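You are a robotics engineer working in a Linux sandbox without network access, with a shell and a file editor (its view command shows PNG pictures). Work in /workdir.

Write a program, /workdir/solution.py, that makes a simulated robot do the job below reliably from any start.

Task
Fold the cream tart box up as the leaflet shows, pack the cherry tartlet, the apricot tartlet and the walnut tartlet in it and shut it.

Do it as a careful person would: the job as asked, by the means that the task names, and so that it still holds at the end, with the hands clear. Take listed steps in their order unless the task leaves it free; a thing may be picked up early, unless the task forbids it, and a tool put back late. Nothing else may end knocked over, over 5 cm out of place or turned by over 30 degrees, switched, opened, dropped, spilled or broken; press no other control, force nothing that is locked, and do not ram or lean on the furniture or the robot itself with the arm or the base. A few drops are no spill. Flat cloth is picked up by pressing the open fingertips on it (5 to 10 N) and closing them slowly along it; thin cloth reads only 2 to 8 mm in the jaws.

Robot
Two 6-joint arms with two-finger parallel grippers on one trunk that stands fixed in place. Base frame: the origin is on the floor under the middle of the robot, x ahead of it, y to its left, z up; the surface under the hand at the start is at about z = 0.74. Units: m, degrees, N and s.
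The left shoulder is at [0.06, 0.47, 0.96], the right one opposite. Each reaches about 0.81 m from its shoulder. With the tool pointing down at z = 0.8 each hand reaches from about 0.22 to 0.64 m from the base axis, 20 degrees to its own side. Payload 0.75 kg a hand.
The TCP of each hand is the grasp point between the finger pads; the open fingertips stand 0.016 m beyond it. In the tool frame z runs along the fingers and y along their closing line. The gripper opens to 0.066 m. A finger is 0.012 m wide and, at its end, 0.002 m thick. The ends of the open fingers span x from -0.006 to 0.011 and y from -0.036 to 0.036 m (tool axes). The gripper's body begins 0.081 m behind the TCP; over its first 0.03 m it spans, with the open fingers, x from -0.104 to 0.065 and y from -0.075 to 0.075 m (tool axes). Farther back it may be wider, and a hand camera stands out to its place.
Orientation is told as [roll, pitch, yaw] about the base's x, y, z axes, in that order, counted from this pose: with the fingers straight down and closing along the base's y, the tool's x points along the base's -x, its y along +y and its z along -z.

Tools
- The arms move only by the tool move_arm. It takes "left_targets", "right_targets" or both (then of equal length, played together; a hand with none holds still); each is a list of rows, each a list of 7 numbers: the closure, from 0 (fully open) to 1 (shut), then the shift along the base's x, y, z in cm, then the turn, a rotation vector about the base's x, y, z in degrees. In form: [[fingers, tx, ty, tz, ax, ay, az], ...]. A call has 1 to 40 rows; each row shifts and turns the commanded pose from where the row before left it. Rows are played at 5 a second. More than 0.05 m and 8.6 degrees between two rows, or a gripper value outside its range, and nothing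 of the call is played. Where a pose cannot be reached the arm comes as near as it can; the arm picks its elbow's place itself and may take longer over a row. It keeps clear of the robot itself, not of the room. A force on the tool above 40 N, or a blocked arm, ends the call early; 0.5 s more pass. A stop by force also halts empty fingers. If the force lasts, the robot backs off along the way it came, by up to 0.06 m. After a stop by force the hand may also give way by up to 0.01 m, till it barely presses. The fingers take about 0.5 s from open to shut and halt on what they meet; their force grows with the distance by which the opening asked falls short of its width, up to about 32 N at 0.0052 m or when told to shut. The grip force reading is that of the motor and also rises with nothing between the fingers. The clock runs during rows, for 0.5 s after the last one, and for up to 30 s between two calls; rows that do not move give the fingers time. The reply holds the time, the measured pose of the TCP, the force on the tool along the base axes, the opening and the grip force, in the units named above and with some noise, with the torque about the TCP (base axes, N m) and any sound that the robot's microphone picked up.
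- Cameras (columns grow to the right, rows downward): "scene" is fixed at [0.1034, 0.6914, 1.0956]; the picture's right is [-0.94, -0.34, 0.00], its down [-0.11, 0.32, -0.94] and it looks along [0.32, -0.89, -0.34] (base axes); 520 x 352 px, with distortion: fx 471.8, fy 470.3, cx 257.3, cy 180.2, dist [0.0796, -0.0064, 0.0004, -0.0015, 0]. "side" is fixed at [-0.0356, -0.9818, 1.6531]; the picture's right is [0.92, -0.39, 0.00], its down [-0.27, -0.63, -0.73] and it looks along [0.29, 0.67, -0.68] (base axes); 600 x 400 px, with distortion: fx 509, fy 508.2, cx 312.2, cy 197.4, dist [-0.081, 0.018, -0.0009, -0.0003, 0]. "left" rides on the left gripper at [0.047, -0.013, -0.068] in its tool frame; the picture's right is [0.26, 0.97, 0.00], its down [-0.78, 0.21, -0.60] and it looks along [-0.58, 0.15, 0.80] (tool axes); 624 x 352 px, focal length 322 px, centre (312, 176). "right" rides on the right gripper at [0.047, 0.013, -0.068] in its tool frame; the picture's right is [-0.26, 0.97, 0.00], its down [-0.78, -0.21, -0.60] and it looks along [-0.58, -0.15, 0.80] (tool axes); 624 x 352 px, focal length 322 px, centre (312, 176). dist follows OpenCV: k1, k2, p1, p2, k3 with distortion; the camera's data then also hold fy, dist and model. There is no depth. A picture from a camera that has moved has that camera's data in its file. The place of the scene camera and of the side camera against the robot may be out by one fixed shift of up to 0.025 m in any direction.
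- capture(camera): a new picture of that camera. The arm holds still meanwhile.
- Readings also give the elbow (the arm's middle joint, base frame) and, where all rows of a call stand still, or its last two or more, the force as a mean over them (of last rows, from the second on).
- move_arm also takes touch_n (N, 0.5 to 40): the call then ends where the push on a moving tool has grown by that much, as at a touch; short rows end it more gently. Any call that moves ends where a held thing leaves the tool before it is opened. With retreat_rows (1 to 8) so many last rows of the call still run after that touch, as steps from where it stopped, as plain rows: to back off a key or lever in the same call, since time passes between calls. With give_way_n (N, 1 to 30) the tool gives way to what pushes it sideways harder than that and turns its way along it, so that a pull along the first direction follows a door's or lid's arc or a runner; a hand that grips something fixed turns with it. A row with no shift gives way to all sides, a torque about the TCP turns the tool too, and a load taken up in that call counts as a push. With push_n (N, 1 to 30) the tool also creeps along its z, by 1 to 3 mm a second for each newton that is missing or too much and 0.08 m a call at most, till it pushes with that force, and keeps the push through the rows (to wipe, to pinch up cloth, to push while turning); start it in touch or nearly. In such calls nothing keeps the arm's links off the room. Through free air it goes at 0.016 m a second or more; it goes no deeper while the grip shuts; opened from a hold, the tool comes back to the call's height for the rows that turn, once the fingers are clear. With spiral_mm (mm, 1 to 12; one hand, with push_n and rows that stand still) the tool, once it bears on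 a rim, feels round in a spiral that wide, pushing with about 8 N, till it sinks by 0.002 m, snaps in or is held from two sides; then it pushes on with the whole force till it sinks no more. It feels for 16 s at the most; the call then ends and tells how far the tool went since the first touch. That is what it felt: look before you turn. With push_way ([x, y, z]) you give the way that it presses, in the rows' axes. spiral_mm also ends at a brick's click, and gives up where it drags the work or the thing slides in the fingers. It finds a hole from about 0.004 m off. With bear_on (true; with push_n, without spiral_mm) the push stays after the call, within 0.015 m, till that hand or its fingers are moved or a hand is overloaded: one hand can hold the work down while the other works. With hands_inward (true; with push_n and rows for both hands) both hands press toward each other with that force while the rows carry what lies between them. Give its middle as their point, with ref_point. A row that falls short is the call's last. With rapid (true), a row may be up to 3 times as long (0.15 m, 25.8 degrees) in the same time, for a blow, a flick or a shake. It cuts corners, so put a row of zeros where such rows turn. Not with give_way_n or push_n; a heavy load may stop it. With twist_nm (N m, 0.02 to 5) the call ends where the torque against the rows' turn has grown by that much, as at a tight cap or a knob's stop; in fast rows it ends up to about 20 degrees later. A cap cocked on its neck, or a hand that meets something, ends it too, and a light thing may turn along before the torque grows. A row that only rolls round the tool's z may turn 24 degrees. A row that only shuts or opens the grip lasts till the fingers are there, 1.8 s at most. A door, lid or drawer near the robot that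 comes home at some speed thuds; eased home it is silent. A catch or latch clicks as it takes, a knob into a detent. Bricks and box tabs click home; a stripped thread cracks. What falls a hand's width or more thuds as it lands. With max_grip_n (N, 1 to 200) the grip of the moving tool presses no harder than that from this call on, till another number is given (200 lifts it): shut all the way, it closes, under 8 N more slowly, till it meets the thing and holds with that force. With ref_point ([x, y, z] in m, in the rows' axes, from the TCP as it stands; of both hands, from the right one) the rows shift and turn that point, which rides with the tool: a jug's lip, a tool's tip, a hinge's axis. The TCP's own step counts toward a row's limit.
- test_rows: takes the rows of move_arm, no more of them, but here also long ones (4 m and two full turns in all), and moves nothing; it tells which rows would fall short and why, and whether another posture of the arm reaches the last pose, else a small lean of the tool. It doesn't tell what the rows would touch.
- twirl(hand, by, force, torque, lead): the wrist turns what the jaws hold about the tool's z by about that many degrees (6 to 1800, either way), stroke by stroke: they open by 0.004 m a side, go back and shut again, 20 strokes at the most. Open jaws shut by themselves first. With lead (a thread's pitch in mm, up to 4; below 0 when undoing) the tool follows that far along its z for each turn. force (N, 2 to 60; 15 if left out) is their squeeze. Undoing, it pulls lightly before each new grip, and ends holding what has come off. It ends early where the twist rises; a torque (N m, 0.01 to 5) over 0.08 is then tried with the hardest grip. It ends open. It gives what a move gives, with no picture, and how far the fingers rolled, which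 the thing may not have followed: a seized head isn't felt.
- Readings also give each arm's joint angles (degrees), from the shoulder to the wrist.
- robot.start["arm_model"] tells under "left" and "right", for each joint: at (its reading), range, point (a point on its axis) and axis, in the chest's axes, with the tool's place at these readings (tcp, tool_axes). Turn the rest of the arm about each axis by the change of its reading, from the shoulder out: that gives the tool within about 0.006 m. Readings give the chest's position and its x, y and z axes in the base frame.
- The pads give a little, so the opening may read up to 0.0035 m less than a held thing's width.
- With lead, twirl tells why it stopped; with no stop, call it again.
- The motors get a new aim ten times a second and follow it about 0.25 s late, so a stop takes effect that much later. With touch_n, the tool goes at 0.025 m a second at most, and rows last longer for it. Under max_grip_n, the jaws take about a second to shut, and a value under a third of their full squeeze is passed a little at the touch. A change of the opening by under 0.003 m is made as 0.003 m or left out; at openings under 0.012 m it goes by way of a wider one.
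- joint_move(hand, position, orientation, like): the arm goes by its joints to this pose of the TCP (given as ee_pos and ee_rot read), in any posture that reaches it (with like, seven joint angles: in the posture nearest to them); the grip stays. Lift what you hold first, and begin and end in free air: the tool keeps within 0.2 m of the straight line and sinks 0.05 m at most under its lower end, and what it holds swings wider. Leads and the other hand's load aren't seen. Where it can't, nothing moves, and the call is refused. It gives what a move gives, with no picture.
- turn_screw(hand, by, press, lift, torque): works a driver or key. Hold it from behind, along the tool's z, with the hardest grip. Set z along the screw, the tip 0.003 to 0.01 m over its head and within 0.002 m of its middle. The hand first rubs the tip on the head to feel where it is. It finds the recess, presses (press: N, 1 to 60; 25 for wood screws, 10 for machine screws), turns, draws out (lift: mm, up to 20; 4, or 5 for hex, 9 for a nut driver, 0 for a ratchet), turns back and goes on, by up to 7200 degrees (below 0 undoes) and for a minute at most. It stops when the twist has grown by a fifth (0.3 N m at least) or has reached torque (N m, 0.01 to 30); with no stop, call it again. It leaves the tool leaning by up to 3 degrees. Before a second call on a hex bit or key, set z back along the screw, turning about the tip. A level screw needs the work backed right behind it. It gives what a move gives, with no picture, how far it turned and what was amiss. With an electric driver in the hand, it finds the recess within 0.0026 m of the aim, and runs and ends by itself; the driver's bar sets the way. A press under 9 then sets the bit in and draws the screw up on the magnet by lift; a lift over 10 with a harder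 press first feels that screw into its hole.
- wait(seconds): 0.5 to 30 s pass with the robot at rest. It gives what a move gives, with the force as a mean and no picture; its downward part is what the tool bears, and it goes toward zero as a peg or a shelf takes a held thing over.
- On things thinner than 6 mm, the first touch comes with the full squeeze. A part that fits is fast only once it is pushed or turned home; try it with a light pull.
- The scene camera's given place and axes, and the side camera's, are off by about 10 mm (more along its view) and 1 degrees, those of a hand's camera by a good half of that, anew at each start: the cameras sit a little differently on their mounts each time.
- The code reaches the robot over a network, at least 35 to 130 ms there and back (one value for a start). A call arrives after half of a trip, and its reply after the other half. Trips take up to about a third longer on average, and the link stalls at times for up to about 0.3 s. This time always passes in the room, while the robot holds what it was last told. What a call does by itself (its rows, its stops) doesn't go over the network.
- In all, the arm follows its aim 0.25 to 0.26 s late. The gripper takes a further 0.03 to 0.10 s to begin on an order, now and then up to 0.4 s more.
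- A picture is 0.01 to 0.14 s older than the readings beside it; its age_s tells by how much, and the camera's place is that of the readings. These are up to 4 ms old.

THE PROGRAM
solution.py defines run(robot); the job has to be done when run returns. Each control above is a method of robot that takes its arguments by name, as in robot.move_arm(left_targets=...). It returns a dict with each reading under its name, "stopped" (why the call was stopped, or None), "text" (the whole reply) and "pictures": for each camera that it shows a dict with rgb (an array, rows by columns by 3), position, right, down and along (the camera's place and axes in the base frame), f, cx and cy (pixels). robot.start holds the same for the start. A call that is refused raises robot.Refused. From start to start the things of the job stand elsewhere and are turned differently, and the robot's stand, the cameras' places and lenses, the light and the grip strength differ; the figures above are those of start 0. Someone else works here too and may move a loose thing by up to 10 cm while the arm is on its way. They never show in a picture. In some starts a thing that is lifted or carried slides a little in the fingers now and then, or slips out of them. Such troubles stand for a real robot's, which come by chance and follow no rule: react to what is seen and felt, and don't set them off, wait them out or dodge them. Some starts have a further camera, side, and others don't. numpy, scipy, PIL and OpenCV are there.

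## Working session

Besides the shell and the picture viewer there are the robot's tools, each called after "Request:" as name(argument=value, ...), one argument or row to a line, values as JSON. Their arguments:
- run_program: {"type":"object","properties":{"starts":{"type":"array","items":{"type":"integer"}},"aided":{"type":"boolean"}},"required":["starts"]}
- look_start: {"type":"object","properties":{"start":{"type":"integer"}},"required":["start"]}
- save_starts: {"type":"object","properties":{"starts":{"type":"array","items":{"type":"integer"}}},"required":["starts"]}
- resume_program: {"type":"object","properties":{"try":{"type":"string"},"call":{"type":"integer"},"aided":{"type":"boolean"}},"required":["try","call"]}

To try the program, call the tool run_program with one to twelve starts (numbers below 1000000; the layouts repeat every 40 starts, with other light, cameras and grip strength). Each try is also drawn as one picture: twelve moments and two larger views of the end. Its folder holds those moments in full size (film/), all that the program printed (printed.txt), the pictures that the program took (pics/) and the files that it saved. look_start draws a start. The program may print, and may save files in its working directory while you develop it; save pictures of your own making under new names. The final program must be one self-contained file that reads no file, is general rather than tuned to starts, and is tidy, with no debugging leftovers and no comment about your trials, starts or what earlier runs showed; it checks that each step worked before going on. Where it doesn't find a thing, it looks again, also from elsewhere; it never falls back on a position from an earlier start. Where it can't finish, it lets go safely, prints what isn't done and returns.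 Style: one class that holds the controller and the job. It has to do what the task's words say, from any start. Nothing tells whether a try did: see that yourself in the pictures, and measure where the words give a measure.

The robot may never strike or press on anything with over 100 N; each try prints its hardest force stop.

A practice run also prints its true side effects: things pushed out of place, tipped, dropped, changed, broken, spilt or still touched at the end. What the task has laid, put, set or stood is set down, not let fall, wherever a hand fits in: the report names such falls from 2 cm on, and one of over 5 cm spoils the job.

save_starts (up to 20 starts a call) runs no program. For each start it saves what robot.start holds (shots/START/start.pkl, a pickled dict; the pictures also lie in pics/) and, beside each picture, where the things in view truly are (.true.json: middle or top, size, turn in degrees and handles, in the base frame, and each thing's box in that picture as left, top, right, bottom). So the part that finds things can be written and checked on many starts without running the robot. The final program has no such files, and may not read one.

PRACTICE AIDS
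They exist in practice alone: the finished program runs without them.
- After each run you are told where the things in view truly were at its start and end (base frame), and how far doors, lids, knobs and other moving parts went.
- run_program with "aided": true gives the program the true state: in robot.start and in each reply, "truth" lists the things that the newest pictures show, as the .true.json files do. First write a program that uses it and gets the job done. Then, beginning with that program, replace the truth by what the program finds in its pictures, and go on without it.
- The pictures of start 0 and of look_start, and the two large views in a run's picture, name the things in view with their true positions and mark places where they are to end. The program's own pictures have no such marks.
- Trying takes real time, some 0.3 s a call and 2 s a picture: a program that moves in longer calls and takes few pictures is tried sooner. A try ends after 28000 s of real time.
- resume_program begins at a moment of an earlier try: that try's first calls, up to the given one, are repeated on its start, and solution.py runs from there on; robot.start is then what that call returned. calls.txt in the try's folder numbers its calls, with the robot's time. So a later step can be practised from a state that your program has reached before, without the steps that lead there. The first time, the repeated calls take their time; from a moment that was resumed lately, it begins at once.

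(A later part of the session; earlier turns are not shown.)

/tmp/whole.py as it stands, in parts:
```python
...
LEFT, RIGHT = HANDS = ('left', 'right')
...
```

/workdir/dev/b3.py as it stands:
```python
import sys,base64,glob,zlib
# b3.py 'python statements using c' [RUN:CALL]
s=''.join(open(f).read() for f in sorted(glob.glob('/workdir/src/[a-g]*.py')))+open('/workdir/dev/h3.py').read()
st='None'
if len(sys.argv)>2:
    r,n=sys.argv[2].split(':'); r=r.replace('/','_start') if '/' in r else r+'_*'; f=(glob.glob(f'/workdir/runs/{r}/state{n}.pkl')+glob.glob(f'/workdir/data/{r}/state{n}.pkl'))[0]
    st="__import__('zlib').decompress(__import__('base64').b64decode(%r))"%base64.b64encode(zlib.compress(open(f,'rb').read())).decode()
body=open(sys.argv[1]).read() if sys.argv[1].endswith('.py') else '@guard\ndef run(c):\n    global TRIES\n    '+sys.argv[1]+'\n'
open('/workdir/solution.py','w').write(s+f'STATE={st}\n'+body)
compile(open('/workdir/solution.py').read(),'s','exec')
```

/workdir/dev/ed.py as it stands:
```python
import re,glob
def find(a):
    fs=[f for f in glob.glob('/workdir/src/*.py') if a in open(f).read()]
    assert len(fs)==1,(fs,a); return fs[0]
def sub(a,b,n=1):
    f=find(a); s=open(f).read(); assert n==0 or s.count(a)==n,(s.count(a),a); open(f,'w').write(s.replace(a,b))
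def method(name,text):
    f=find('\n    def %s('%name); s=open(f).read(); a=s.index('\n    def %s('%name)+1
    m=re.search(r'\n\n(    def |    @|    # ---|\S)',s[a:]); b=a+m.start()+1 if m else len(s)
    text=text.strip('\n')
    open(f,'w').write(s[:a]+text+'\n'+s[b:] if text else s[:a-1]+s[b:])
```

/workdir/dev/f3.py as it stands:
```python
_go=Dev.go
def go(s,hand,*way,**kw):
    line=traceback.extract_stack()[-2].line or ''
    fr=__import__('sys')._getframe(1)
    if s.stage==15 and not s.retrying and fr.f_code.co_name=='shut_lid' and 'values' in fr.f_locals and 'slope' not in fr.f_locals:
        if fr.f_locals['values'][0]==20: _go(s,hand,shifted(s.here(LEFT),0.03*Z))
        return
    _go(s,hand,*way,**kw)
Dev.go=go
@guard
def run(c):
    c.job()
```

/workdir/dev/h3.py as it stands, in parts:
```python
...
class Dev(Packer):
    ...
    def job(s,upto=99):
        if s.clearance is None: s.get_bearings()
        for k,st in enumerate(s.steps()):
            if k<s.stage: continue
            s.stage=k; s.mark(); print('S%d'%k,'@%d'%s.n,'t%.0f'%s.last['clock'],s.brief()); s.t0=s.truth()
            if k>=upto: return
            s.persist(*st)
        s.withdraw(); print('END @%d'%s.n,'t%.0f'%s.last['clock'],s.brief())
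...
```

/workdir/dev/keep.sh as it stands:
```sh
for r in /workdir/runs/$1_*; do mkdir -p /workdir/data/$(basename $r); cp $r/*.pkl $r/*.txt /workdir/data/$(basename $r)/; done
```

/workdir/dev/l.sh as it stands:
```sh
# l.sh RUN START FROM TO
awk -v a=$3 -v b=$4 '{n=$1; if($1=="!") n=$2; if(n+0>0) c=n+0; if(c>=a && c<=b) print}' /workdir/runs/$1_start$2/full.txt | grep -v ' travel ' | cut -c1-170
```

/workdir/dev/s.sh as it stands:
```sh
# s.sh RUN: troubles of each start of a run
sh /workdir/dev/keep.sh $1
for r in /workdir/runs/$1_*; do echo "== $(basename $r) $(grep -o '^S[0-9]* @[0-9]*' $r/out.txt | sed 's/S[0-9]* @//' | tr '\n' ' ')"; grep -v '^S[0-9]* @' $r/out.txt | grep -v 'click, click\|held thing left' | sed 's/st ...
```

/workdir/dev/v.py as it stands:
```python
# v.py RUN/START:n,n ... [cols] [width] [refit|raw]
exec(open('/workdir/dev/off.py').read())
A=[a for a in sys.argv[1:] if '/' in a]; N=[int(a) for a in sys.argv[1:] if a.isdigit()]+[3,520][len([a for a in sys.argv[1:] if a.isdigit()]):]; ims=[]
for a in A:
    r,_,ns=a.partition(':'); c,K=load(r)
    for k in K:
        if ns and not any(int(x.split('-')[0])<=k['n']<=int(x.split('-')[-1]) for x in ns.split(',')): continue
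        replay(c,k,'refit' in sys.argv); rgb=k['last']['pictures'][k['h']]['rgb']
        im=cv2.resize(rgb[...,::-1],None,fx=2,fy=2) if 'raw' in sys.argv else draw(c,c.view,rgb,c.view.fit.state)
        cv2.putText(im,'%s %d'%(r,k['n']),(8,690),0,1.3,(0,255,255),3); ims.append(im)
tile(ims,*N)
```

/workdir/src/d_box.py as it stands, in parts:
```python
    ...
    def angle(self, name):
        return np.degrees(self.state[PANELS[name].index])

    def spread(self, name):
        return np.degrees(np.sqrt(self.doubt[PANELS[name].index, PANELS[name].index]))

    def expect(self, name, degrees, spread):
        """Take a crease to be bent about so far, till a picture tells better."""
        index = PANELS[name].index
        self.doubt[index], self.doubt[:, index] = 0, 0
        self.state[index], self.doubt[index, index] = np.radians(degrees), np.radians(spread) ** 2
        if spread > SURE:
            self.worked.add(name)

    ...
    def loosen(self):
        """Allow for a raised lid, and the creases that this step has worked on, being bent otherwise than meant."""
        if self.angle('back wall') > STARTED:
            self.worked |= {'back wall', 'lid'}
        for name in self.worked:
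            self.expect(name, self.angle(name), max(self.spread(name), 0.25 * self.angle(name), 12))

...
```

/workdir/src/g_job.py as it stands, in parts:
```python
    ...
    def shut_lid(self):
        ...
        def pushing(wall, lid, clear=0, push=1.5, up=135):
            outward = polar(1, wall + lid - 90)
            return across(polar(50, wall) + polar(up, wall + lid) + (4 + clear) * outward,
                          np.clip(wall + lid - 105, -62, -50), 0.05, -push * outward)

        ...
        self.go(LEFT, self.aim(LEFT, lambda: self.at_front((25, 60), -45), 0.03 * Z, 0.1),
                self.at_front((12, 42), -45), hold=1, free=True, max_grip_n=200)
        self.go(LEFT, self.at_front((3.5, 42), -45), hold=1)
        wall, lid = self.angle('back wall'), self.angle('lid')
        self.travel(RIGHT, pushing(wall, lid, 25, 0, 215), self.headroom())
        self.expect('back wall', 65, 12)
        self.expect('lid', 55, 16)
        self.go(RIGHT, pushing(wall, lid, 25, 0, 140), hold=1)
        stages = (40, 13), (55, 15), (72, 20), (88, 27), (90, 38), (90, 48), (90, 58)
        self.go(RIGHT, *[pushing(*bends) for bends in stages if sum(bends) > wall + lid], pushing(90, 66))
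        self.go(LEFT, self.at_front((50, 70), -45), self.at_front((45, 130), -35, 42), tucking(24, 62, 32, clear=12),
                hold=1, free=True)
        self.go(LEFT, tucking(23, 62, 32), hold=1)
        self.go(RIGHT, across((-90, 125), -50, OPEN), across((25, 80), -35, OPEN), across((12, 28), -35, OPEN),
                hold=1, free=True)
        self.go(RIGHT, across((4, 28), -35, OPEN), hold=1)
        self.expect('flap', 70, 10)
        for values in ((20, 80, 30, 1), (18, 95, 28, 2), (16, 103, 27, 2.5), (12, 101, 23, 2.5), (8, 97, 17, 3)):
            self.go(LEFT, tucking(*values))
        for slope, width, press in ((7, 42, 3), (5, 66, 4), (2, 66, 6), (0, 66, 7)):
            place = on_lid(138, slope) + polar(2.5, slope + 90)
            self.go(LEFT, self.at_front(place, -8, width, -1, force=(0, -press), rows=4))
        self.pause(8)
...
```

```bash
cd /workdir && cat runs/085_start40/out.txt | cut -c1-150; sh dev/l.sh 085 40 305 345 | cut -c1-130
```

```text
S15 @296 t772 [338 -62 1] err[2 -1 0] 
318 LOOK r BAD 13/77 [13.2 -10.3 1.2] WT-2~2 IW+2~2 BW+40~2 LID+38~2 FL+44~2 ffe-3~3 fbe+3~2 fw+3~2 nfe-3~3 nbe+3~2 nw+4~2
While trying to shut the lid: the box does not look shut.
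  ! 331 stopped in row 13 (right hand): the force on the tool passed its limit at 40 N (the readin  
While trying to shut the lid: stopped in row 13 (right hand): the force on the tool passed its limit at 40 N (the readings are from after the stop); t
  ! 346 stopped in row 14 (right hand): the force on the tool passed its limit at 40 N (the readin  
While trying to shut the lid: stopped in row 14 (right hand): the force on the tool passed its limit at 40 N (the readings are from after the stop); t
  ! 361 stopped in row 15 (right hand): the force on the tool passed its limit at 40 N (the readin  
While trying to shut the lid: stopped in row 15 (right hand): the force on the tool passed its limit at 40 N (the readings are from after the stop); t
  ! 376 stopped in row 16 (right hand): the force on the tool passed its limit at 40 N (the readin  
While trying to shut the lid: stopped in row 16 (right hand): the force on the tool passed its limit at 40 N (the readings are from after the stop); t
GAVE UP 384 could not shut the lid [375 17 -9] err[2 -1 0] BW=53 LID=54 FL=49(-3) fw=84 nw=84(+7)
305 shut_lid l [0 73 109] e [0 0 1] F [1 -1 3] g 42.4 | [-1 3 0]  FL=65 
306 shut_lid r [2 -103 32] e [2 0 2] F [-3 -2 4] g 65.8 | [-1 3 0]  fbe=90 nbe=90 
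307 shut_lid r [3 -97 30] e [3 -2 0] F [-4 -4 2] g 65.8 | [-1 3 0]   
308 shut_lid l [0 74 140] e [0 0 1] F [0 0 -3] g 42.4 | [-2 5 0]  LID=56 FL=62 
309 shut_lid l [2 69 67] e [2 3 -1] F [-5 10 4] g 42.4 | [-1 5 0]  LID=83 nw=88 
310 shut_lid l [-2 76 61] e [-2 -2 0] F [4 -9 0] g 66.0 | [-2 6 0]  FL=55 
311 shut_lid l [-2 77 55] e [-2 -2 1] F [0 -1 8] g 66.0 | [-2 6 0]  LID=87 FL=35 
312 shut_lid l [-2 77 53] e [-2 -2 4] F [-1 0 14] g 66.0 | [-2 6 0]  FL=27 
314 lift_off l [1 79 149] e [1 0 0] F [-1 0 -2] g 66.0 | [-2 10 0]  BW=82 LID=61 FL=46 
315 shut_lid r [-2 -132 60] e [-2 0 -1] F [2 2 -3] g 65.8 | [-2 10 0]   
318 LOOK r BAD 13/77 [13.2 -10.3 1.2] WT-2~2 IW+2~2 BW+40~2 LID+38~2 FL+44~2 ffe-3~3 fbe+3~2 fw+3~2 nfe-3~3 nbe+3~2 nw+4~2
While trying to shut the lid: the box does not look shut.
321 LOOK r  96/115 [3 4.2 -0.2] WT-2~2 IW+2~2 BW-10~2 LID+9~2 FL+44~22 ffe-3~3 fbe+3~2 fw+3~2 nfe-3~3 nbe+3~2 nw+4~1
323 LOOK r  280/401 [4.6 -2.7 -0.1] WT-3~2 IW+2~2 BW-4~1 LID+5~1 ffe-3~3 nfe-3~3 nw+5~1
326 LOOK l  52/58 [3 -2.7 -0.1] WT-3~2 IW+2~2 BW-4~1 LID+5~1 ffe-3~3 nfe-3~3 nw+5~1
327 shut_lid l [2 104 43] e [2 0 0] F [-2 4 4] g 0.0 | [-3 3 0]   
328 shut_lid l [1 96 43] e [1 1 0] F [-3 4 2] g 0.0 | [-3 3 0]   
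330 shut_lid r [0 -125 179] e [0 0 -1] F [0 2 2] g 49.6 | [-3 3 0]   
  ! 331 stopped in row 13 (right hand): the force on the tool passed its limit at 40 N (the readin  
332 shut_lid r [13 3 185] e [0 0 0] F [2 -1 1] g 49.8 | [12 7 2] 8 BW=67 LID=59 
While trying to shut the lid: stopped in row 13 (right hand): the force on the tool passed its limit at 40 N (the readings are fro
333 withdraw l [6 137 85] e [-3 -1 0] F [3 -3 -3] g 16.1 | [10 16 -2]   
334 withdraw r [13 -43 221] e [-1 -4 -5] F [4 3 -1] g 65.8 | [9 16 -2]  BW=53 LID=54 
338 LOOK r  108/108 [0.3 -2.1 0.1] WT-3~2 IW+2~2 ffe-3~3 nfe-3~3 nw+6~1
341 LOOK l  51/56 [1.2 -1.8 0] WT-3~2 IW+2~2 ffe-3~3 nfe-3~3 nw+6~1
342 shut_lid l [1 102 45] e [1 -1 1] F [-3 4 3] g 0.0 | [-1 2 0]   
343 shut_lid l [0 94 45] e [0 -1 1] F [-3 5 1] g 0.0 | [-1 2 0]   
345 shut_lid r [0 -110 184] e [0 -1 1] F [0 0 1] g 49.8 | [-1 2 0]   
```

```bash
cd /workdir && PYTHONPATH=dev python3 - <<'E'
from ed import *
sub('''        stages = (40, 13), (55, 15), (72, 20), (88, 27), (90, 38), (90, 48), (90, 58)
        self.go(RIGHT, *[pushing(*bends) for bends in stages if sum(bends) > wall + lid], pushing(90, 66))
''','''        stages = (40, 13), (55, 15), (72, 20), (88, 27), (90, 38), (90, 48), (90, 58)
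        way = [pushing(*bends) for bends in stages if sum(bends) > wall + lid]
        if lid > 35:    # the wings would catch on the ears unless the back wall is stood up first
            way = [pushing(wall, lid, 25, 0, 0), pushing(wall, 0, 12, 0, -8), pushing((wall + 90) / 2, 0, up=-8),
                   pushing(90, 0, up=-8), pushing(90, lid / 2, up=1), pushing(90, min(lid, 60), up=20)]
        self.go(RIGHT, *way, pushing(90, 66))
''')
sub('''            self.expect(name, self.angle(name), max(self.spread(name), 0.25 * self.angle(name), 12))''','''            self.expect(name, self.angle(name), max(self.spread(name), 0.25 * self.angle(name), 12))''')
E
python3 dev/b3.py dev/f3.py 081/40:296
```

```text
(no output)
```

Request:
resume_program(
  try="081_start40",
  call=296,
  aided=true,
)

```text
start 40: the program ran to its end; ended at 939 s after 55 calls; force stops 0; side effects: none; picture: runs/086_start40/film.png
truly, at the start (base frame, m): cream tart box middle [0.328, -0.128, 0.741], turned 154.0 degrees; cherry tartlet middle [0.473, 0.152, 0.754], turned 62.0 degrees; cream tart box inside top [0.327, -0.129, 0.743], turned 154.0 degrees; apricot tartlet middle [0.402, 0.194, 0.754], turned 102.0 degrees; walnut tartlet middle [0.332, 0.237, 0.754], turned 142.0 degrees; cream tart box front wall middle [0.379, -0.023, 0.741], turned to -0.0 degrees (shut 90.0, open 0.0); cream tart box wall top middle [0.391, 0.003, 0.741], turned to -0.0 degrees (shut 90.0, open 0.0); cream tart box right side middle [0.217, -0.074, 0.741], turned to 0.0 degrees (shut 90.0, open 0.0); cream tart box left side middle [0.438, -0.181, 0.741], turned to 0.0 degrees (shut 90.0, open 0.0); cream tart box inner wall middle [0.403, 0.028, 0.741], turned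 to -0.0 degrees (shut 90.0, open 0.0); cream tart box right front ear middle [0.269, 0.031, 0.741], turned to -0.0 degrees (shut 90.0, open 0.0); black baking tray middle [0.402, 0.194, 0.746], turned 62.0 degrees; cream tart box left front ear middle [0.489, -0.075, 0.741], turned to -0.0 degrees (shut 90.0, open 0.0); cream tart box back wall middle [0.277, -0.233, 0.741], turned to -0.0 degrees (shut 90.0, open 0.0); cream tart box left back ear middle [0.387, -0.286, 0.741], turned to 0.0 degrees (shut 90.0, open 0.0); cream tart box lid middle [0.228, -0.333, 0.741], turned to -0.0 degrees (shut 90.0, open 0.0)
truly, at the end (base frame, m): cream tart box middle [0.338, -0.048, 0.741], turned -179.0 degrees; cherry tartlet middle [0.333, -0.009, 0.752], turned 39.0 degrees; cream tart box inside top [0.338, -0.05, 0.743], turned -179.0 degrees; apricot tartlet middle [0.295, -0.066, 0.752], turned 126.0 degrees; walnut tartlet middle [0.373, -0.067, 0.752], turned 173.0 degrees; cream tart box back wall middle [0.34, -0.141, 0.767], turned to 88.4 degrees (shut 90.0, open 0.0); cream tart box right back ear middle [0.27, -0.138, 0.767], turned to 90.7 degrees (shut 90.0, open 0.0); black baking tray middle [0.402, 0.194, 0.746], turned 62.0 degrees; cream tart box left back ear middle [0.41, -0.134, 0.767], turned to 90.7 degrees (shut 90.0, open 0.0); cream tart box lid middle [0.338, -0.055, 0.788], turned to 93.8 degrees (shut 90.0, open 0.0); cream tart box wall top middle [0.336, 0.04, 0.792], turned to 83.2 degrees (shut 90.0, open 0.0); cream tart box right lid wing middle [0.244, -0.055, 0.769], turned to 87.9 degrees (shut 90.0, open 0.0); cream tart box right side middle [0.24, -0.051, 0.767], turned to 89.6 degrees (shut 90.0, open 0.0); cream tart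 box front wall middle [0.335, 0.043, 0.767], turned to 89.5 degrees (shut 90.0, open 0.0); cream tart box right front ear middle [0.267, 0.038, 0.767], turned to 89.6 degrees (shut 90.0, open 0.0); cream tart box inner wall middle [0.336, 0.036, 0.768], turned to 95.9 degrees (shut 90.0, open 0.0)
truly, parts that move: cream tart box front wall turns from 90 (shut) to 0 (open) degrees: -0 at the start, -0 to 89.9 on the way, 89.5 at the end; cream tart box wall top turns from 90 (shut) to 0 (open) degrees: -0 at the start, -0 to 83.2 on the way, 83.2 at the end; cream tart box right side turns from 90 (shut) to 0 (open) degrees: 0 at the start, 0 to 89.6 on the way, 89.6 at the end; cream tart box left side turns from 90 (shut) to 0 (open) degrees: 0 at the start, 0 to 89.6 on the way, 89.6 at the end; cream tart box inner wall turns from 90 (shut) to 0 (open) degrees: -0 at the start, -0 to 95.9 on the way, 95.9 at the end; cream tart box right front ear turns from 90 (shut) to 0 (open) degrees: -0 at the start, -0 to 89.7 on the way, 89.6 at the end; cream tart box left front ear turns from 90 (shut) to 0 (open) degrees: -0 at the start, -0 to -0 on the way, -0 at the end; cream tart box back wall turns from 90 (shut) to 0 (open) degrees: -0 at the start, -0 to 90.5 on the way, 88.4 at the end
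```

```bash
cd /workdir && cat runs/086_start40/out.txt | cut -c1-150; sh dev/l.sh 086 40 319 345 | cut -c1-130
```

```text
S15 @296 t772 [338 -62 1] err[2 -1 0] 
318 LOOK r BAD 13/76 [13.2 -9.2 1] WT-2~2 IW+2~2 BW+40~2 LID+38~2 FL+44~2 ffe-3~3 fbe+3~2 fw+3~2 nfe-3~3 nbe+3~2 nw+4~2
While trying to shut the lid: the box does not look shut.
END @351 t939 [338 -48 1] err[-2 -7 1] BW=88 LID=94(-4) FL=86(+4) fbe=91 nbe=91
321 LOOK r  97/113 [2.9 3.2 -0.1] WT-2~2 IW+2~2 BW-8~2 LID+7~2 FL+44~22 ffe-3~3 fbe+3~2 fw+3~2 nfe-3~3 nbe+3~2 nw+4~1
323 LOOK r  294/400 [3.3 -2.8 -0.2] WT-3~2 LID+2~1 ffe-3~3 nfe-3~3 nw+3~1
326 LOOK l  51/57 [2.5 -2.7 -0.2] WT-3~2 LID+3~1 ffe-3~3 nfe-3~3 nw+3~1
327 shut_lid l [1 104 43] e [1 0 -1] F [-3 4 3] g 0.0 | [-2 3 0]   
328 shut_lid l [1 95 44] e [1 0 0] F [-2 5 3] g 0.0 | [-2 3 0]   
330 shut_lid r [0 -125 179] e [0 0 -2] F [1 0 2] g 49.8 | [-2 3 0]   
331 shut_lid r [0 29 108] e [0 -1 -2] F [-3 -4 1] g 49.8 | [-2 3 0]  BW=89 LID=67 fbe=90 
332 shut_lid l [-1 76 124] e [-1 -1 1] F [-3 6 1] g 41.8 | [-2 3 0]   
333 shut_lid l [1 73 109] e [1 -1 1] F [0 -1 3] g 41.8 | [-2 3 0]  BW=85 LID=72 FL=56 
334 shut_lid r [2 -102 30] e [2 1 1] F [-3 -2 2] g 65.8 | [-2 3 0]  nbe=89 
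335 shut_lid r [3 -97 28] e [3 -1 -2] F [-2 -3 2] g 65.8 | [-2 7 0]  FL=58 
336 shut_lid l [1 71 92] e [1 2 -4] F [2 0 3] g 41.8 | [-2 7 0]  LID=76 FL=77 
337 shut_lid l [2 65 86] e [2 3 -2] F [-3 8 2] g 42.1 | [-2 7 0]  FL=90 
338 shut_lid l [2 61 81] e [2 2 -1] F [-3 9 2] g 42.1 | [-2 6 0]  LID=78 FL=100 
339 shut_lid l [2 62 72] e [2 2 -1] F [-4 10 2] g 42.4 | [-2 6 0]  LID=82 FL=98 nw=88 
340 shut_lid l [3 63 65] e [3 2 0] F [-3 11 3] g 42.4 | [-1 6 0]  LID=85 FL=92 
341 shut_lid l [0 65 67] e [0 0 -1] F [-3 5 2] g 42.0 | [-2 7 0]  BW=87 
342 shut_lid l [-1 78 59] e [-1 -1 -2] F [4 -8 0] g 66.0 | [-2 9 0]  LID=88 FL=90 
343 shut_lid l [-2 80 50] e [-2 2 -4] F [1 -3 3] g 66.0 | [-2 9 0]  LID=92 FL=88 
344 shut_lid l [-2 83 43] e [-2 4 -6] F [1 -1 4] g 66.0 | [-2 9 0]  BW=89 LID=94 fbe=91 nbe=91 
```

```bash
cd /workdir && mkdir -p old/s086 && cp src/* old/s086/ && cat > dev/f4.py <<'E'
RNG=np.random.default_rng(1)
LEN=[20,18,16,16,13,8,16,6,15,7,7,7,9,9,9,16]
_persist=Dev.persist; _move=Dev.move
def move(s,ways,**kw):
    _move(s,ways,**kw)
    s.fuse=getattr(s,'fuse',-1)-1
    if s.fuse==0:
        st=[f.name for f in traceback.extract_stack() if f.name not in('go','move')]
        raise RuntimeError('INJ %d %s'%(s.n,st[-2:]))
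def persist(s,what,done,attempt,*a):
    def first(*a):
        s.fuse=RNG.integers(3,LEN[s.stage]) if not s.retrying and RNG.random()<0.6 else -1
        try: attempt(*a)
        finally: s.fuse=-1
    _persist(s,what,done,first,*a)
Dev.persist=persist; Dev.move=move
@guard
def run(c):
    global RNG
    RNG=np.random.default_rng(int(1e4*c.last['left_ee_pos'][0]))
    c.job()
E
python3 dev/b3.py dev/f4.py
```

```text
(no output)
```

Request:
run_program(
  starts=[29,33,35,36,38],
  aided=true,
)

```text
start 29: the program ran to its end; ended at 1134 s after 451 calls; force stops 0; side effects: none; picture: runs/087_start29/film.png
truly, at the start (base frame, m): cream tart box middle [0.366, -0.125, 0.741], turned 174.0 degrees; cherry tartlet middle [0.292, 0.145, 0.754], turned -83.0 degrees; cream tart box inside top [0.366, -0.126, 0.743], turned 174.0 degrees; apricot tartlet middle [0.374, 0.15, 0.754], turned -43.0 degrees; walnut tartlet middle [0.456, 0.156, 0.754], turned -3.0 degrees; black baking tray middle [0.374, 0.15, 0.746], turned -83.0 degrees; cream tart box right side middle [0.244, -0.112, 0.741], turned to 0.0 degrees (shut 90.0, open 0.0); cream tart box inner wall middle [0.384, 0.048, 0.741], turned to 0.0 degrees (shut 90.0, open 0.0); cream tart box back wall middle [0.354, -0.241, 0.741], turned to -0.0 degrees (shut 90.0, open 0.0); cream tart box front wall middle [0.378, -0.008, 0.741], turned to -0.0 degrees (shut 90.0, open 0.0); cream tart box right back ear middle [0.232, -0.227, 0.741], turned to 0.0 degrees (shut 90.0, open 0.0); cream tart box wall top middle [0.381, 0.02, 0.741], turned to -0.0 degrees (shut 90.0, open 0.0); cream tart box right front ear middle [0.257, 0.005, 0.741], turned to -0.0 degrees (shut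 90.0, open 0.0); cream tart box left side middle [0.488, -0.137, 0.741], turned to 0.0 degrees (shut 90.0, open 0.0); cream tart box left back ear middle [0.476, -0.253, 0.741], turned to 0.0 degrees (shut 90.0, open 0.0); cream tart box left front ear middle [0.5, -0.02, 0.741], turned to -0.0 degrees (shut 90.0, open 0.0)
truly, at the end (base frame, m): cream tart box middle [0.343, -0.044, 0.741], turned 179.0 degrees; cherry tartlet middle [0.34, -0.004, 0.752], turned -35.0 degrees; cream tart box inside top [0.343, -0.045, 0.743], turned 179.0 degrees; apricot tartlet middle [0.381, -0.065, 0.752], turned -13.0 degrees; walnut tartlet middle [0.301, -0.063, 0.752], turned -31.0 degrees; cream tart box back wall middle [0.342, -0.136, 0.767], turned to 88.8 degrees (shut 90.0, open 0.0); cream tart box right back ear middle [0.272, -0.13, 0.767], turned to 91.3 degrees (shut 90.0, open 0.0); black baking tray middle [0.374, 0.15, 0.746], turned -83.0 degrees; cream tart box left back ear middle [0.411, -0.132, 0.767], turned to 91.3 degrees (shut 90.0, open 0.0); cream tart box wall top middle [0.345, 0.045, 0.792], turned to 81.5 degrees (shut 90.0, open 0.0); cream tart box lid middle [0.343, -0.05, 0.788], turned to 93.4 degrees (shut 90.0, open 0.0); cream tart box front wall middle [0.345, 0.048, 0.767], turned to 89.5 degrees (shut 90.0, open 0.0); cream tart box right front ear middle [0.277, 0.046, 0.767], turned to 89.6 degrees (shut 90.0, open 0.0); cream tart box inner wall middle [0.345, 0.041, 0.768], turned to 97.6 degrees (shut 90.0, open 0.0); cream tart box right lid wing middle [0.25, -0.045, 0.769], turned to 87.9 degrees (shut 90.0, open 0.0); cream tart box lid flap middle [0.345, 0.037, 0.764], turned to 86.6 degrees (shut 90.0, open 0.0)
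truly, parts that move: cream tart box right side turns from 90 (shut) to 0 (open) degrees: 0 at the start, 0 to 135.1 on the way, 89.6 at the end; cream tart box inner wall turns from 90 (shut) to 0 (open) degrees: 0 at the start, 0 to 108.9 on the way, 97.6 at the end; cream tart box back wall turns from 90 (shut) to 0 (open) degrees: -0 at the start, -1.8 to 90.5 on the way, 88.8 at the end; cream tart box front wall turns from 90 (shut) to 0 (open) degrees: -0 at the start, -1.3 to 90.6 on the way, 89.5 at the end; cream tart box right back ear turns from 90 (shut) to 0 (open) degrees: 0 at the start, -1.1 to 146.1 on the way, 91.3 at the end; cream tart box wall top turns from 90 (shut) to 0 (open) degrees: -0 at the start, -0.1 to 97.9 on the way, 81.5 at the end; cream tart box right front ear turns from 90 (shut) to 0 (open) degrees: -0 at the start, -1.2 to 147.5 on the way, 89.6 at the end; cream tart box left side turns from 90 (shut) to 0 (open) degrees: 0 at the start, 0 to 135.7 on the way, 89.6 at the end

start 33: the program ran to its end; ended at 266 s after 108 calls; force stops 0; side effects: none; picture: runs/087_start33/film.png
truly, at the start (base frame, m): cream tart box middle [0.332, -0.11, 0.741], turned -169.0 degrees; cherry tartlet middle [0.449, 0.132, 0.754], turned 57.0 degrees; cream tart box inside top [0.332, -0.111, 0.743], turned -169.0 degrees; apricot tartlet middle [0.382, 0.179, 0.754], turned 97.0 degrees; walnut tartlet middle [0.315, 0.227, 0.754], turned 137.0 degrees; cream tart box front wall middle [0.31, 0.005, 0.741], turned to -0.0 degrees (shut 90.0, open 0.0); cream tart box left side middle [0.452, -0.087, 0.741], turned to 0.0 degrees (shut 90.0, open 0.0); black baking tray middle [0.382, 0.179, 0.746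], turned 57.0 degrees; cream tart box back wall middle [0.353, -0.224, 0.741], turned to -0.0 degrees (shut 90.0, open 0.0); cream tart box right side middle [0.211, -0.133, 0.741], turned to 0.0 degrees (shut 90.0, open 0.0); cream tart box wall top middle [0.305, 0.033, 0.741], turned to -0.0 degrees (shut 90.0, open 0.0); cream tart box left front ear middle [0.43, 0.028, 0.741], turned to -0.0 degrees (shut 90.0, open 0.0); cream tart box inner wall middle [0.3, 0.06, 0.741], turned to 0.0 degrees (shut 90.0, open 0.0); cream tart box right front ear middle [0.19, -0.017, 0.741], turned to -0.0 degrees (shut 90.0, open 0.0); cream tart box left back ear middle [0.474, -0.201, 0.741], turned to 0.0 degrees (shut 90.0, open 0.0); cream tart box right back ear middle [0.233, -0.247, 0.741], turned to 0.0 degrees (shut 90.0, open 0.0)
truly, at the end (base frame, m): cream tart box middle [0.465, -0.238, 0.742], turned 176.0 degrees; cherry tartlet middle [0.449, 0.132, 0.754], turned 57.0 degrees; cream tart box inside top [0.465, -0.239, 0.743], turned 176.0 degrees; apricot tartlet middle [0.382, 0.179, 0.754], turned 97.0 degrees; walnut tartlet middle [0.315, 0.227, 0.754], turned 137.0 degrees; cream tart box right back ear middle [0.351, -0.347, 0.764], turned to -1.0 degrees (shut 90.0, open 0.0); cream tart box right side middle [0.358, -0.231, 0.765], turned to 67.0 degrees (shut 90.0, open 0.0); black baking tray middle [0.382, 0.179, 0.746], turned 57.0 degrees; cream tart box right front ear middle [0.365, -0.114, 0.764], turned to -1.2 degrees (shut 90.0, open 0.0); cream tart box right lid wing middle [0.339, -0.462, 0.742], turned to 0.5 degrees (shut 90.0, open 0.0); cream tart box back wall middle [0.458, -0.354, 0.742], turned to 0.1 degrees (shut 90.0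, open 0.0); cream tart box lid middle [0.451, -0.465, 0.742], turned to -0.1 degrees (shut 90.0, open 0.0); cream tart box left back ear middle [0.561, -0.36, 0.766], turned to -1.2 degrees (shut 90.0, open 0.0); cream tart box left side middle [0.568, -0.244, 0.766], turned to 78.8 degrees (shut 90.0, open 0.0); cream tart box front wall middle [0.473, -0.121, 0.742], turned to 0.1 degrees (shut 90.0, open 0.0); cream tart box wall top middle [0.474, -0.093, 0.742], turned to 0.1 degrees (shut 90.0, open 0.0)
truly, parts that move: cream tart box front wall turns from 90 (shut) to 0 (open) degrees: -0 at the start, -2.9 to 0.6 on the way, 0.1 at the end; cream tart box left side turns from 90 (shut) to 0 (open) degrees: 0 at the start, 0 to 135.5 on the way, 78.8 at the end; cream tart box back wall turns from 90 (shut) to 0 (open) degrees: -0 at the start, -0.3 to 0.3 on the way, 0.1 at the end; cream tart box right side turns from 90 (shut) to 0 (open) degrees: 0 at the start, 0 to 135.4 on the way, 67 at the end; cream tart box wall top turns from 90 (shut) to 0 (open) degrees: -0 at the start, -0 to 1.4 on the way, 0.1 at the end; cream tart box left front ear turns from 90 (shut) to 0 (open) degrees: -0 at the start, -1.5 to 4 on the way, 1.4 at the end; cream tart box inner wall turns from 90 (shut) to 0 (open) degrees: 0 at the start, 0 to 1.4 on the way, 0.3 at the end; cream tart box right front ear turns from 90 (shut) to 0 (open) degrees: -0 at the start, -2.8 to 1.3 on the way, -1.2 at the end

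start 35: the program ran to its end; ended at 536 s after 198 calls; force stops 0; side effects: none; picture: runs/087_start35/film.png
truly, at the start (base frame, m): cream tart box middle [0.395, -0.072, 0.741], turned -170.0 degrees; cherry tartlet middle [0.499, 0.35, 0.754], turned 172.0 degrees; cream tart box inside top [0.395, -0.073, 0.743], turned -170.0 degrees; apricot tartlet middle [0.484, 0.27, 0.754], turned -148.0 degrees; walnut tartlet middle [0.468, 0.189, 0.754], turned -108.0 degrees; cream tart box right side middle [0.274, -0.093, 0.741], turned to 0.0 degrees (shut 90.0, open 0.0); cream tart box front wall middle [0.375, 0.043, 0.741], turned to -0.0 degrees (shut 90.0, open 0.0); cream tart box right front ear middle [0.254, 0.023, 0.741], turned to -0.0 degrees (shut 90.0, open 0.0); cream tart box back wall middle [0.415, -0.187, 0.741], turned to -0.0 degrees (shut 90.0, open 0.0); cream tart box wall top middle [0.37, 0.071, 0.741], turned to -0.0 degrees (shut 90.0, open 0.0); cream tart box right back ear middle [0.295, -0.207, 0.741], turned to 0.0 degrees (shut 90.0, open 0.0); cream tart box left side middle [0.516, -0.05, 0.741], turned to 0.0 degrees (shut 90.0, open 0.0); cream tart box inner wall middle [0.365, 0.099, 0.741], turned to 0.0 degrees (shut 90.0, open 0.0); cream tart box left front ear middle [0.496, 0.065, 0.741], turned to -0.0 degrees (shut 90.0, open 0.0); cream tart box left back ear middle [0.536, -0.165, 0.741], turned to 0.0 degrees (shut 90.0, open 0.0); cream tart box lid middle [0.435, -0.296, 0.741], turned to 0.0 degrees (shut 90.0, open 0.0)
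truly, at the end (base frame, m): cream tart box middle [0.32, -0.108, 0.742], turned -179.0 degrees; cherry tartlet middle [0.499, 0.35, 0.754], turned 172.0 degrees; cream tart box inside top [0.32, -0.11, 0.743], turned -179.0 degrees; apricot tartlet middle [0.484, 0.27, 0.754], turned -148.0 degrees; walnut tartlet middle [0.468, 0.189, 0.754], turned -108.0 degrees; cream tart box right back ear middle [0.247, -0.2, 0.771], turned to 86.5 degrees (shut 90.0, open 0.0); cream tart box left back ear middle [0.404, -0.197, 0.776], turned to 86.7 degrees (shut 90.0, open 0.0); cream tart box lid middle [0.323, -0.337, 0.741], turned to 0.0 degrees (shut 90.0, open 0.0); cream tart box back wall middle [0.321, -0.225, 0.741], turned to -0.0 degrees (shut 90.0, open 0.0); cream tart box right lid wing middle [0.211, -0.342, 0.742], turned to 0.7 degrees (shut 90.0, open 0.0); cream tart box left lid wing middle [0.436, -0.338, 0.742], turned to 0.6 degrees (shut 90.0, open 0.0); cream tart box lid flap middle [0.325, -0.444, 0.742], turned to 0.9 degrees (shut 90.0, open 0.0); cream tart box right side middle [0.218, -0.11, 0.766], turned to 80.0 degrees (shut 90.0, open 0.0); black baking tray middle [0.484, 0.27, 0.746], turned 172.0 degrees; cream tart box left side middle [0.428, -0.107, 0.764], turned to 64.1 degrees (shut 90.0, open 0.0); cream tart box inner wall middle [0.317, 0.065, 0.742], turned to 0.3 degrees (shut 90.0, open 0.0)
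truly, parts that move: cream tart box right side turns from 90 (shut) to 0 (open) degrees: 0 at the start, 0 to 135.5 on the way, 80 at the end; cream tart box front wall turns from 90 (shut) to 0 (open) degrees: -0 at the start, -2.4 to 0.4 on the way, 0 at the end; cream tart box right front ear turns from 90 (shut) to 0 (open) degrees: -0 at the start, -2.9 to 146.9 on the way, 86.4 at the end; cream tart box back wall turns from 90 (shut) to 0 (open) degrees: -0 at the start, -0.5 to 1 on the way, -0 at the end; cream tart box wall top turns from 90 (shut) to 0 (open) degrees: -0 at the start, -0.2 to 1.4 on the way, 0.1 at the end; cream tart box right back ear turns from 90 (shut) to 0 (open) degrees: 0 at the start, -1.7 to 146.4 on the way, 86.5 at the end; cream tart box left side turns from 90 (shut) to 0 (open) degrees: 0 at the start, 0 to 135.1 on the way, 64.1 at the end; cream tart box inner wall turns from 90 (shut) to 0 (open) degrees: 0 at the start, 0 to 1.4 on the way, 0.3 at the end

start 36: the program ran to its end; ended at 185 s after 86 calls; force stops 0; side effects: tart box right dust is still touched; picture: runs/087_start36/film.png
truly, at the start (base frame, m): cream tart box middle [0.399, -0.137, 0.741], turned 170.0 degrees; cherry tartlet middle [0.532, 0.149, 0.754], turned 61.0 degrees; cream tart box inside top [0.399, -0.138, 0.743], turned 170.0 degrees; apricot tartlet middle [0.462, 0.192, 0.754], turned 101.0 degrees; walnut tartlet middle [0.392, 0.235, 0.754], turned 141.0 degrees; black baking tray middle [0.462, 0.192, 0.746], turned 61.0 degrees; cream tart box right side middle [0.279, -0.116, 0.741], turned to 0.0 degrees (shut 90.0, open 0.0); cream tart box right back ear middle [0.259, -0.23, 0.741],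 turned to 0.0 degrees (shut 90.0, open 0.0); cream tart box back wall middle [0.379, -0.252, 0.741], turned to -0.0 degrees (shut 90.0, open 0.0); cream tart box right front ear middle [0.299, 0.0, 0.741], turned to -0.0 degrees (shut 90.0, open 0.0); cream tart box inner wall middle [0.429, 0.034, 0.741], turned to 0.0 degrees (shut 90.0, open 0.0); cream tart box front wall middle [0.42, -0.022, 0.741], turned to -0.0 degrees (shut 90.0, open 0.0); cream tart box wall top middle [0.425, 0.006, 0.741], turned to -0.0 degrees (shut 90.0, open 0.0); cream tart box left side middle [0.52, -0.158, 0.741], turned to 0.0 degrees (shut 90.0, open 0.0); cream tart box left back ear middle [0.5, -0.272, 0.741], turned to 0.0 degrees (shut 90.0, open 0.0); cream tart box right lid wing middle [0.249, -0.345, 0.741], turned to 0.0 degrees (shut 90.0, open 0.0)
truly, at the end (base frame, m): cream tart box middle [0.333, -0.375, 0.78], turned 164.0 degrees; cherry tartlet middle [0.532, 0.149, 0.754], turned 61.0 degrees; cream tart box inside top [0.333, -0.377, 0.782], turned 164.0 degrees; apricot tartlet middle [0.462, 0.192, 0.754], turned 101.0 degrees; walnut tartlet middle [0.392, 0.235, 0.754], turned 141.0 degrees; cream tart box left front ear middle [0.464, -0.289, 0.762], turned to -1.2 degrees (shut 90.0, open 0.0); cream tart box front wall middle [0.363, -0.262, 0.778], turned to 1.6 degrees (shut 90.0, open 0.0); cream tart box wall top middle [0.371, -0.235, 0.777], turned to 0.2 degrees (shut 90.0, open 0.0); cream tart box inner wall middle [0.378, -0.208, 0.777], turned to -0.1 degrees (shut 90.0, open 0.0); cream tart box right front ear middle [0.253, -0.231, 0.822], turned to -0.2 degrees (shut 90.0, open 0.0); cream tart box left side middle [0.434, -0.402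, 0.766], turned to 78.9 degrees (shut 90.0, open 0.0); black baking tray middle [0.462, 0.192, 0.746], turned 61.0 degrees; cream tart box right side middle [0.223, -0.344, 0.825], turned to 0.5 degrees (shut 90.0, open 0.0); cream tart box left back ear middle [0.404, -0.514, 0.769], turned to -1.3 degrees (shut 90.0, open 0.0); cream tart box back wall middle [0.303, -0.488, 0.784], turned to 1.8 degrees (shut 90.0, open 0.0); tart box leaflet middle [0.757, -0.224, 0.873], turned -84.0 degrees
truly, parts that move: cream tart box right side turns from 90 (shut) to 0 (open) degrees: 0 at the start, 0 to 5.9 on the way, 0.5 at the end; cream tart box right back ear turns from 90 (shut) to 0 (open) degrees: 0 at the start, 0 to 1.4 on the way, 1.3 at the end; cream tart box back wall turns from 90 (shut) to 0 (open) degrees: -0 at the start, -0.4 to 1.8 on the way, 1.8 at the end; cream tart box right front ear turns from 90 (shut) to 0 (open) degrees: -0 at the start, -0.8 to 1.2 on the way, -0.2 at the end; cream tart box inner wall turns from 90 (shut) to 0 (open) degrees: 0 at the start, -0.1 to 0 on the way, -0.1 at the end; cream tart box front wall turns from 90 (shut) to 0 (open) degrees: -0 at the start, -0.6 to 1.6 on the way, 1.6 at the end; cream tart box wall top turns from 90 (shut) to 0 (open) degrees: -0 at the start, -0 to 0.3 on the way, 0.2 at the end; cream tart box left side turns from 90 (shut) to 0 (open) degrees: 0 at the start, 0 to 135.8 on the way, 78.9 at the end

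start 38: the program ran to its end; ended at 1019 s after 389 calls; force stops 0; side effects: none; picture: runs/087_start38/film.png
truly, at the start (base frame, m): cream tart box middle [0.34, -0.15, 0.741], turned 175.0 degrees; cherry tartlet middle [0.229, 0.16, 0.754], turned -83.0 degrees; cream tart box inside top [0.34, -0.152, 0.743], turned 175.0 degrees; apricot tartlet middle [0.31, 0.166, 0.754], turned -43.0 degrees; walnut tartlet middle [0.392, 0.173, 0.754], turned -3.0 degrees; cream tart box right side middle [0.218, -0.14, 0.741], turned to 0.0 degrees (shut 90.0, open 0.0); black baking tray middle [0.31, 0.166, 0.746], turned -83.0 degrees; cream tart box back wall middle [0.33, -0.267, 0.741], turned to -0.0 degrees (shut 90.0, open 0.0); cream tart box front wall middle [0.349, -0.034, 0.741], turned to -0.0 degrees (shut 90.0, open 0.0); cream tart box right back ear middle [0.208, -0.256, 0.741], turned to 0.0 degrees (shut 90.0, open 0.0); cream tart box left side middle [0.462, -0.16, 0.741], turned to 0.0 degrees (shut 90.0, open 0.0); cream tart box inner wall middle [0.354, 0.022, 0.741], turned to 0.0 degrees (shut 90.0, open 0.0); cream tart box wall top middle [0.352, -0.006, 0.741], turned to -0.0 degrees (shut 90.0, open 0.0); cream tart box right front ear middle [0.227, -0.023, 0.741], turned to -0.0 degrees (shut 90.0, open 0.0); cream tart box left back ear middle [0.453, -0.276, 0.741], turned to 0.0 degrees (shut 90.0, open 0.0); cream tart box left front ear middle [0.472, -0.043, 0.741], turned to -0.0 degrees (shut 90.0, open 0.0)
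truly, at the end (base frame, m): cream tart box middle [0.338, -0.047, 0.741], turned 179.0 degrees; cherry tartlet middle [0.335, -0.012, 0.752], turned 11.0 degrees; cream tart box inside top [0.338, -0.049, 0.743], turned 179.0 degrees; apricot tartlet middle [0.373, -0.061, 0.752], turned -12.0 degrees; walnut tartlet middle [0.298, -0.067, 0.752], turned 19.0 degrees; cream tart box back wall middle [0.336, -0.139, 0.767], turned to 88.1 degrees (shut 90.0, open 0.0); cream tart box right back ear middle [0.267, -0.134, 0.767], turned to 90.1 degrees (shut 90.0, open 0.0); black baking tray middle [0.31, 0.166, 0.746], turned -83.0 degrees; cream tart box left back ear middle [0.406, -0.136, 0.767], turned to 90.1 degrees (shut 90.0, open 0.0); cream tart box wall top middle [0.34, 0.042, 0.792], turned to 84.0 degrees (shut 90.0, open 0.0); cream tart box lid middle [0.338, -0.054, 0.788], turned to 94.1 degrees (shut 90.0, open 0.0); cream tart box front wall middle [0.34, 0.045, 0.767], turned to 89.5 degrees (shut 90.0, open 0.0); cream tart box right front ear middle [0.272, 0.043, 0.767], turned to 89.6 degrees (shut 90.0, open 0.0); cream tart box right lid wing middle [0.244, -0.049, 0.769], turned to 87.9 degrees (shut 90.0, open 0.0); cream tart box inner wall middle [0.34, 0.038, 0.768], turned to 95.2 degrees (shut 90.0, open 0.0); cream tart box right side middle [0.241, -0.045, 0.767], turned to 89.6 degrees (shut 90.0, open 0.0)
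truly, parts that move: cream tart box right side turns from 90 (shut) to 0 (open) degrees: 0 at the start, 0 to 135.3 on the way, 89.6 at the end; cream tart box back wall turns from 90 (shut) to 0 (open) degrees: -0 at the start, -1.5 to 90.5 on the way, 88.1 at the end; cream tart box front wall turns from 90 (shut) to 0 (open) degrees: -0 at the start, -0.4 to 90.5 on the way, 89.5 at the end; cream tart box right back ear turns from 90 (shut) to 0 (open) degrees: 0 at the start, -1.3 to 146.3 on the way, 90.1 at the end; cream tart box left side turns from 90 (shut) to 0 (open) degrees: 0 at the start, 0 to 136 on the way, 89.6 at the end; cream tart box inner wall turns from 90 (shut) to 0 (open) degrees: 0 at the start, 0 to 109 on the way, 95.2 at the end; cream tart box wall top turns from 90 (shut) to 0 (open) degrees: -0 at the start, -0.1 to 96.7 on the way, 84 at the end; cream tart box right front ear turns from 90 (shut) to 0 (open) degrees: -0 at the start, -1.4 to 146.5 on the way, 89.6 at the end
```

```bash
cd /workdir && sh dev/s.sh 087 150
```

```text
== 087_start29 17 49 79 104 137 156 168 217 227 266 292 322 334 350 390 407 
> raise the near side: INJ 64 ['pinch_up', 'lift_off'].
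> turn the near ears in: INJ 114 ['fold_ears', 'roll_in'].
> roll the inner wall over: INJ 178 ['aim', 'travel'].
> lock the tabs: INJ 222 ['first', 'press_tabs'].
> raise the lid: INJ 237 ['first', 'raise_lid'].
> fold the far wing in: INJ 270 ['roll_in', 'grip_card'].
> fold the near wing in: INJ 296 ['roll_in', 'grip_card'].
> pack tartlet 2: INJ 360 ['carry_tartlet', 'travel'].
> shut the lid: INJ 417 ['first', 'shut_lid'].
END @451 t1134  LID=93
== 087_start33 17 55 
> raise the far side: INJ 40 ['fold_side', 'pinch_up'].
> raise the near side: INJ 75 ['fold_side', 'bend_side'].
> raise the near side: the right arm cannot reach there.
> raise the near side: the right arm cannot reach there.
> raise the near side: the right arm cannot reach there.
> raise the near side: the right arm cannot reach there.
GAVE UP 108 could not raise the near side [465 -238 -4] err[2 0 0] ffe=1 ns=67
== 087_start35 17 54 80 104 145 
> raise the far side: INJ 22 ['bring_box', 'drag_blank'].
> turn the near ears in: INJ 121 ['roll_in', 'grip_card'].
> raise the front wall: INJ 155 ['first', 'start_front_wall'].
> raise the front wall: the right hand holds no card.
> raise the front wall: the right hand holds no card.
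> raise the front wall: the right hand holds no card.
> raise the front wall: the right hand holds no card.
GAVE UP 198 could not raise the front wall [320 -108 1] err[-3 0 -1] fs=64
== 087_start36 17 58 
> raise the far side: INJ 24 ['drag_blank', 'lift_off'].
> raise the near side: INJ 68 ['fold_side', 'pinch_up'].
72 LOOK r BAD 27/78 [-40.3 39.1 -12.5] ns+12~12
74 LOOK r BAD 27/105 [-27.7 63.3 0.6] ns+12~12
76 LOOK r BAD 30/80 [-38.2 31.4 0.9] ns+12~12
78 LOOK r BAD 29/107 [-23.7 19.6 -5.4] ns+12~12
80 LOOK r BAD 27/80 [-39.8 39.5 -12.4] ns+12~12
82 LOOK r BAD 40/110 [4.9 7.4 -1.2] ns+12~12
84 LOOK r BAD 47/106 [2.2 2.9 2.3] ns+9~12
86 LOOK r BAD 29/106 [-24.3 20 -5.6] ns+16~12
GAVE UP 86 the box is not to be seen [333 -375 -16] err[68 147 5] ns=1(+12)
== 087_start38 17 57 91 116 140 159 173 200 208 231 245 262 278 293 308 341 
> raise the far side: the ear slipped from the fingertips.
> raise the near side: INJ 61 ['fold_side', 'pinch_up'].
> crease the wall top: INJ 166 ['first', 'crease_wall_top'].
> fold the far wing in: INJ 238 ['fold_on_lid', 'roll_in'].
> fold the flap in: INJ 269 ['fold_on_lid', 'roll_in'].
> pack tartlet 3: INJ 316 ['first', 'pack_tartlet'].
> shut the lid: INJ 353 ['first', 'shut_lid'].
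END @389 t1019  LID=94
```

```bash
cd /workdir; awk '$1>=73 && $1<=92 || /While/' runs/087_start33/full.txt | cut -c1-130 | head -26; echo; awk '$1>=153 && $1<=168' runs/087_start35/full.txt | cut -c1-130; echo; awk '$1>=63 && $1<=73' runs/087_start36/full.txt | cut -c1-130; python3 dev/v.py 087/36:72 087/36:74 2 620
```

```text
While trying to raise the far side: INJ 40 ['fold_side', 'pinch_up'].
73 LOOK r  66/70 [0.8 1.1 0.6] 
74 come_down r [-121 20 19] e [1 0 1] F [0 1 2] g 65.9 | [-1 -1 -1]   
75 bend_side r [-70 23 28] e [2 3 2] F [-5 -3 3] g 1.9 | [0 1 0]  ns=135 
While trying to raise the near side: INJ 75 ['fold_side', 'bend_side'].
76 withdraw r [-34 25 73] e [0 3 0] F [-8 -5 2] g 18.1 | [55 1 0] 10 ffe=4 ns=89 
77 travel r [-103 -78 291] e [1 1 1] F [4 2 1] g 65.9 | [55 -2 2]  ns=67 
78 travel r [13 -124 281] e [1 0 0] F [-4 -1 -2] g 65.9 | [55 -2 2]   
79 LOOK r  141/153 [1.3 1.3 0.3] ffe-4~0
80 travel r [-162 -72 290] e [0 1 0] F [4 3 0] g 65.9 | [-1 -1 0]   
81 travel r [84 26 80] e [1 1 -1] F [-9 -5 1] g 65.9 | [-1 -1 0]  ffe=1 
82 LOOK r  51/60 [2.1 1.5 0.3] 
82 take_far_ r [84 25 79] e [1 1 -1] F [-9 -5 1] g 65.9 | [-2 -2 0]   
While trying to raise the near side: the right arm cannot reach there.
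83 withdraw r [76 17 139] e [-1 1 1] F [1 2 -4] g 65.9 | [-2 -2 0]   
84 travel r [-164 -74 290] e [-1 -1 0] F [4 2 2] g 65.9 | [-2 -2 0]   
85 travel r [8 -126 281] e [1 -1 1] F [-4 -1 -1] g 65.9 | [-2 -2 0]   
86 LOOK r  126/136 [2.1 0.5 0.3] 
87 travel r [-164 -72 289] e [-1 0 -1] F [3 3 1] g 65.9 | [-2 -1 0]   
88 travel r [85 26 80] e [2 2 0] F [-10 -5 1] g 65.9 | [-2 -1 0]   
89 LOOK r  52/61 [2.2 1.4 0.3] 
89 take_far_ r [85 25 79] e [2 2 -1] F [-10 -5 1] g 65.9 | [-2 -1 0]   
While trying to raise the near side: the right arm cannot reach there.
90 withdraw r [75 15 139] e [-1 0 0] F [8 6 0] g 65.9 | [-2 -1 0]   
91 travel r [-165 -75 290] e [-2 -1 0] F [4 2 0] g 65.9 | [-2 -1 0]   
92 travel r [9 -124 281] e [2 1 1] F [-6 -2 -3] g 65.9 | [-2 -1 0]   

153 LOOK l  50/83 [-5.5 1.4 -0.8] 
154 start_fro l [20 196 44] e [0 0 -1] F [1 0 2] g 49.8 | [5 -1 1]   
155 start_fro r [107 29 72] e [1 1 3] F [-1 0 -2] g 1.8 | [6 2 1] 8 fs=68 
156 withdraw l [20 234 87] e [1 0 0] F [4 -2 -4] g 65.8 | [6 2 1] 8  
157 withdraw r [125 25 132] e [2 1 2] F [-8 -6 0] g 17.8 | [4 4 1]   
158 travel l [-9 413 291] e [0 0 1] F [0 0 -3] g 65.8 | [4 4 1]   
159 travel r [-13 -186 291] e [-2 0 1] F [3 3 2] g 66.0 | [4 4 1]   
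160 travel r [2 -126 281] e [3 0 1] F [-2 -4 -3] g 66.0 | [4 4 1]   
161 LOOK r  175/204 [-3.6 -0.8 -0.5] 
162 travel r [-14 -188 291] e [0 1 1] F [4 3 1] g 66.0 | [4 1 1]   
163 travel r [93 32 79] e [0 2 -1] F [0 0 1] g 66.0 | [4 1 1]   
164 LOOK r  59/62 [-3.2 0.3 -0.5] 
165 take_far_ r [93 31 26] e [0 1 1] F [0 0 4] g 33.8 | [3 0 1]  fs=54 
166 grip_card r [93 30 24] e [0 0 -1] F [-3 -4 1] g 0.0 | [3 0 1]  fs=64 
167 withdraw r [103 30 84] e [1 0 0] F [1 0 -3] g 15.9 | [3 0 1]   
168 travel r [-12 -190 290] e [2 0 0] F [3 3 2] g 66.0 | [3 0 1]   

63 settle r [-130 112 13] e [1 0 0] F [2 5 -3] g 47.0 | [5 0 0]   
64 pinch_up r [-130 113 4] e [1 1 0] F [-1 -4 2] g 47.0 | [5 0 0]   
65 pinch_up r [-112 113 4] e [4 1 0] F [-2 -4 0] g 47.0 | [12 -1 -1]   
66 pinch_up r [-112 113 3] e [0 1 1] F [-2 -2 21] g 47.0 | [12 -1 -1]   
67 pinch_up r [-114 111 1] e [-2 -1 -1] F [-1 1 6] g 43.5 | [12 -2 -1]   
68 pinch_up r [-115 111 3] e [-3 -1 -1] F [-5 -5 23] g 43.5 | [13 -1 0]  ns=6 
69 withdraw r [-107 112 65] e [2 0 2] F [0 0 -3] g 59.4 | [26 0 1] 14 ns=1 
70 travel r [-85 -91 292] e [1 -1 2] F [0 1 -3] g 65.6 | [-41 -158 -5] 22 FW=2 BW=2 
71 travel r [25 -120 282] e [1 3 2] F [-4 -2 -2] g 65.6 | [-41 -158 -5] 22  
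72 LOOK r BAD 27/78 [-40.3 39.1 -12.5] ns+12~12
73 travel r [-113 -21 302] e [1 1 2] F [-1 -3 -2] g 65.6 | [-40 -158 -5] 22  
```

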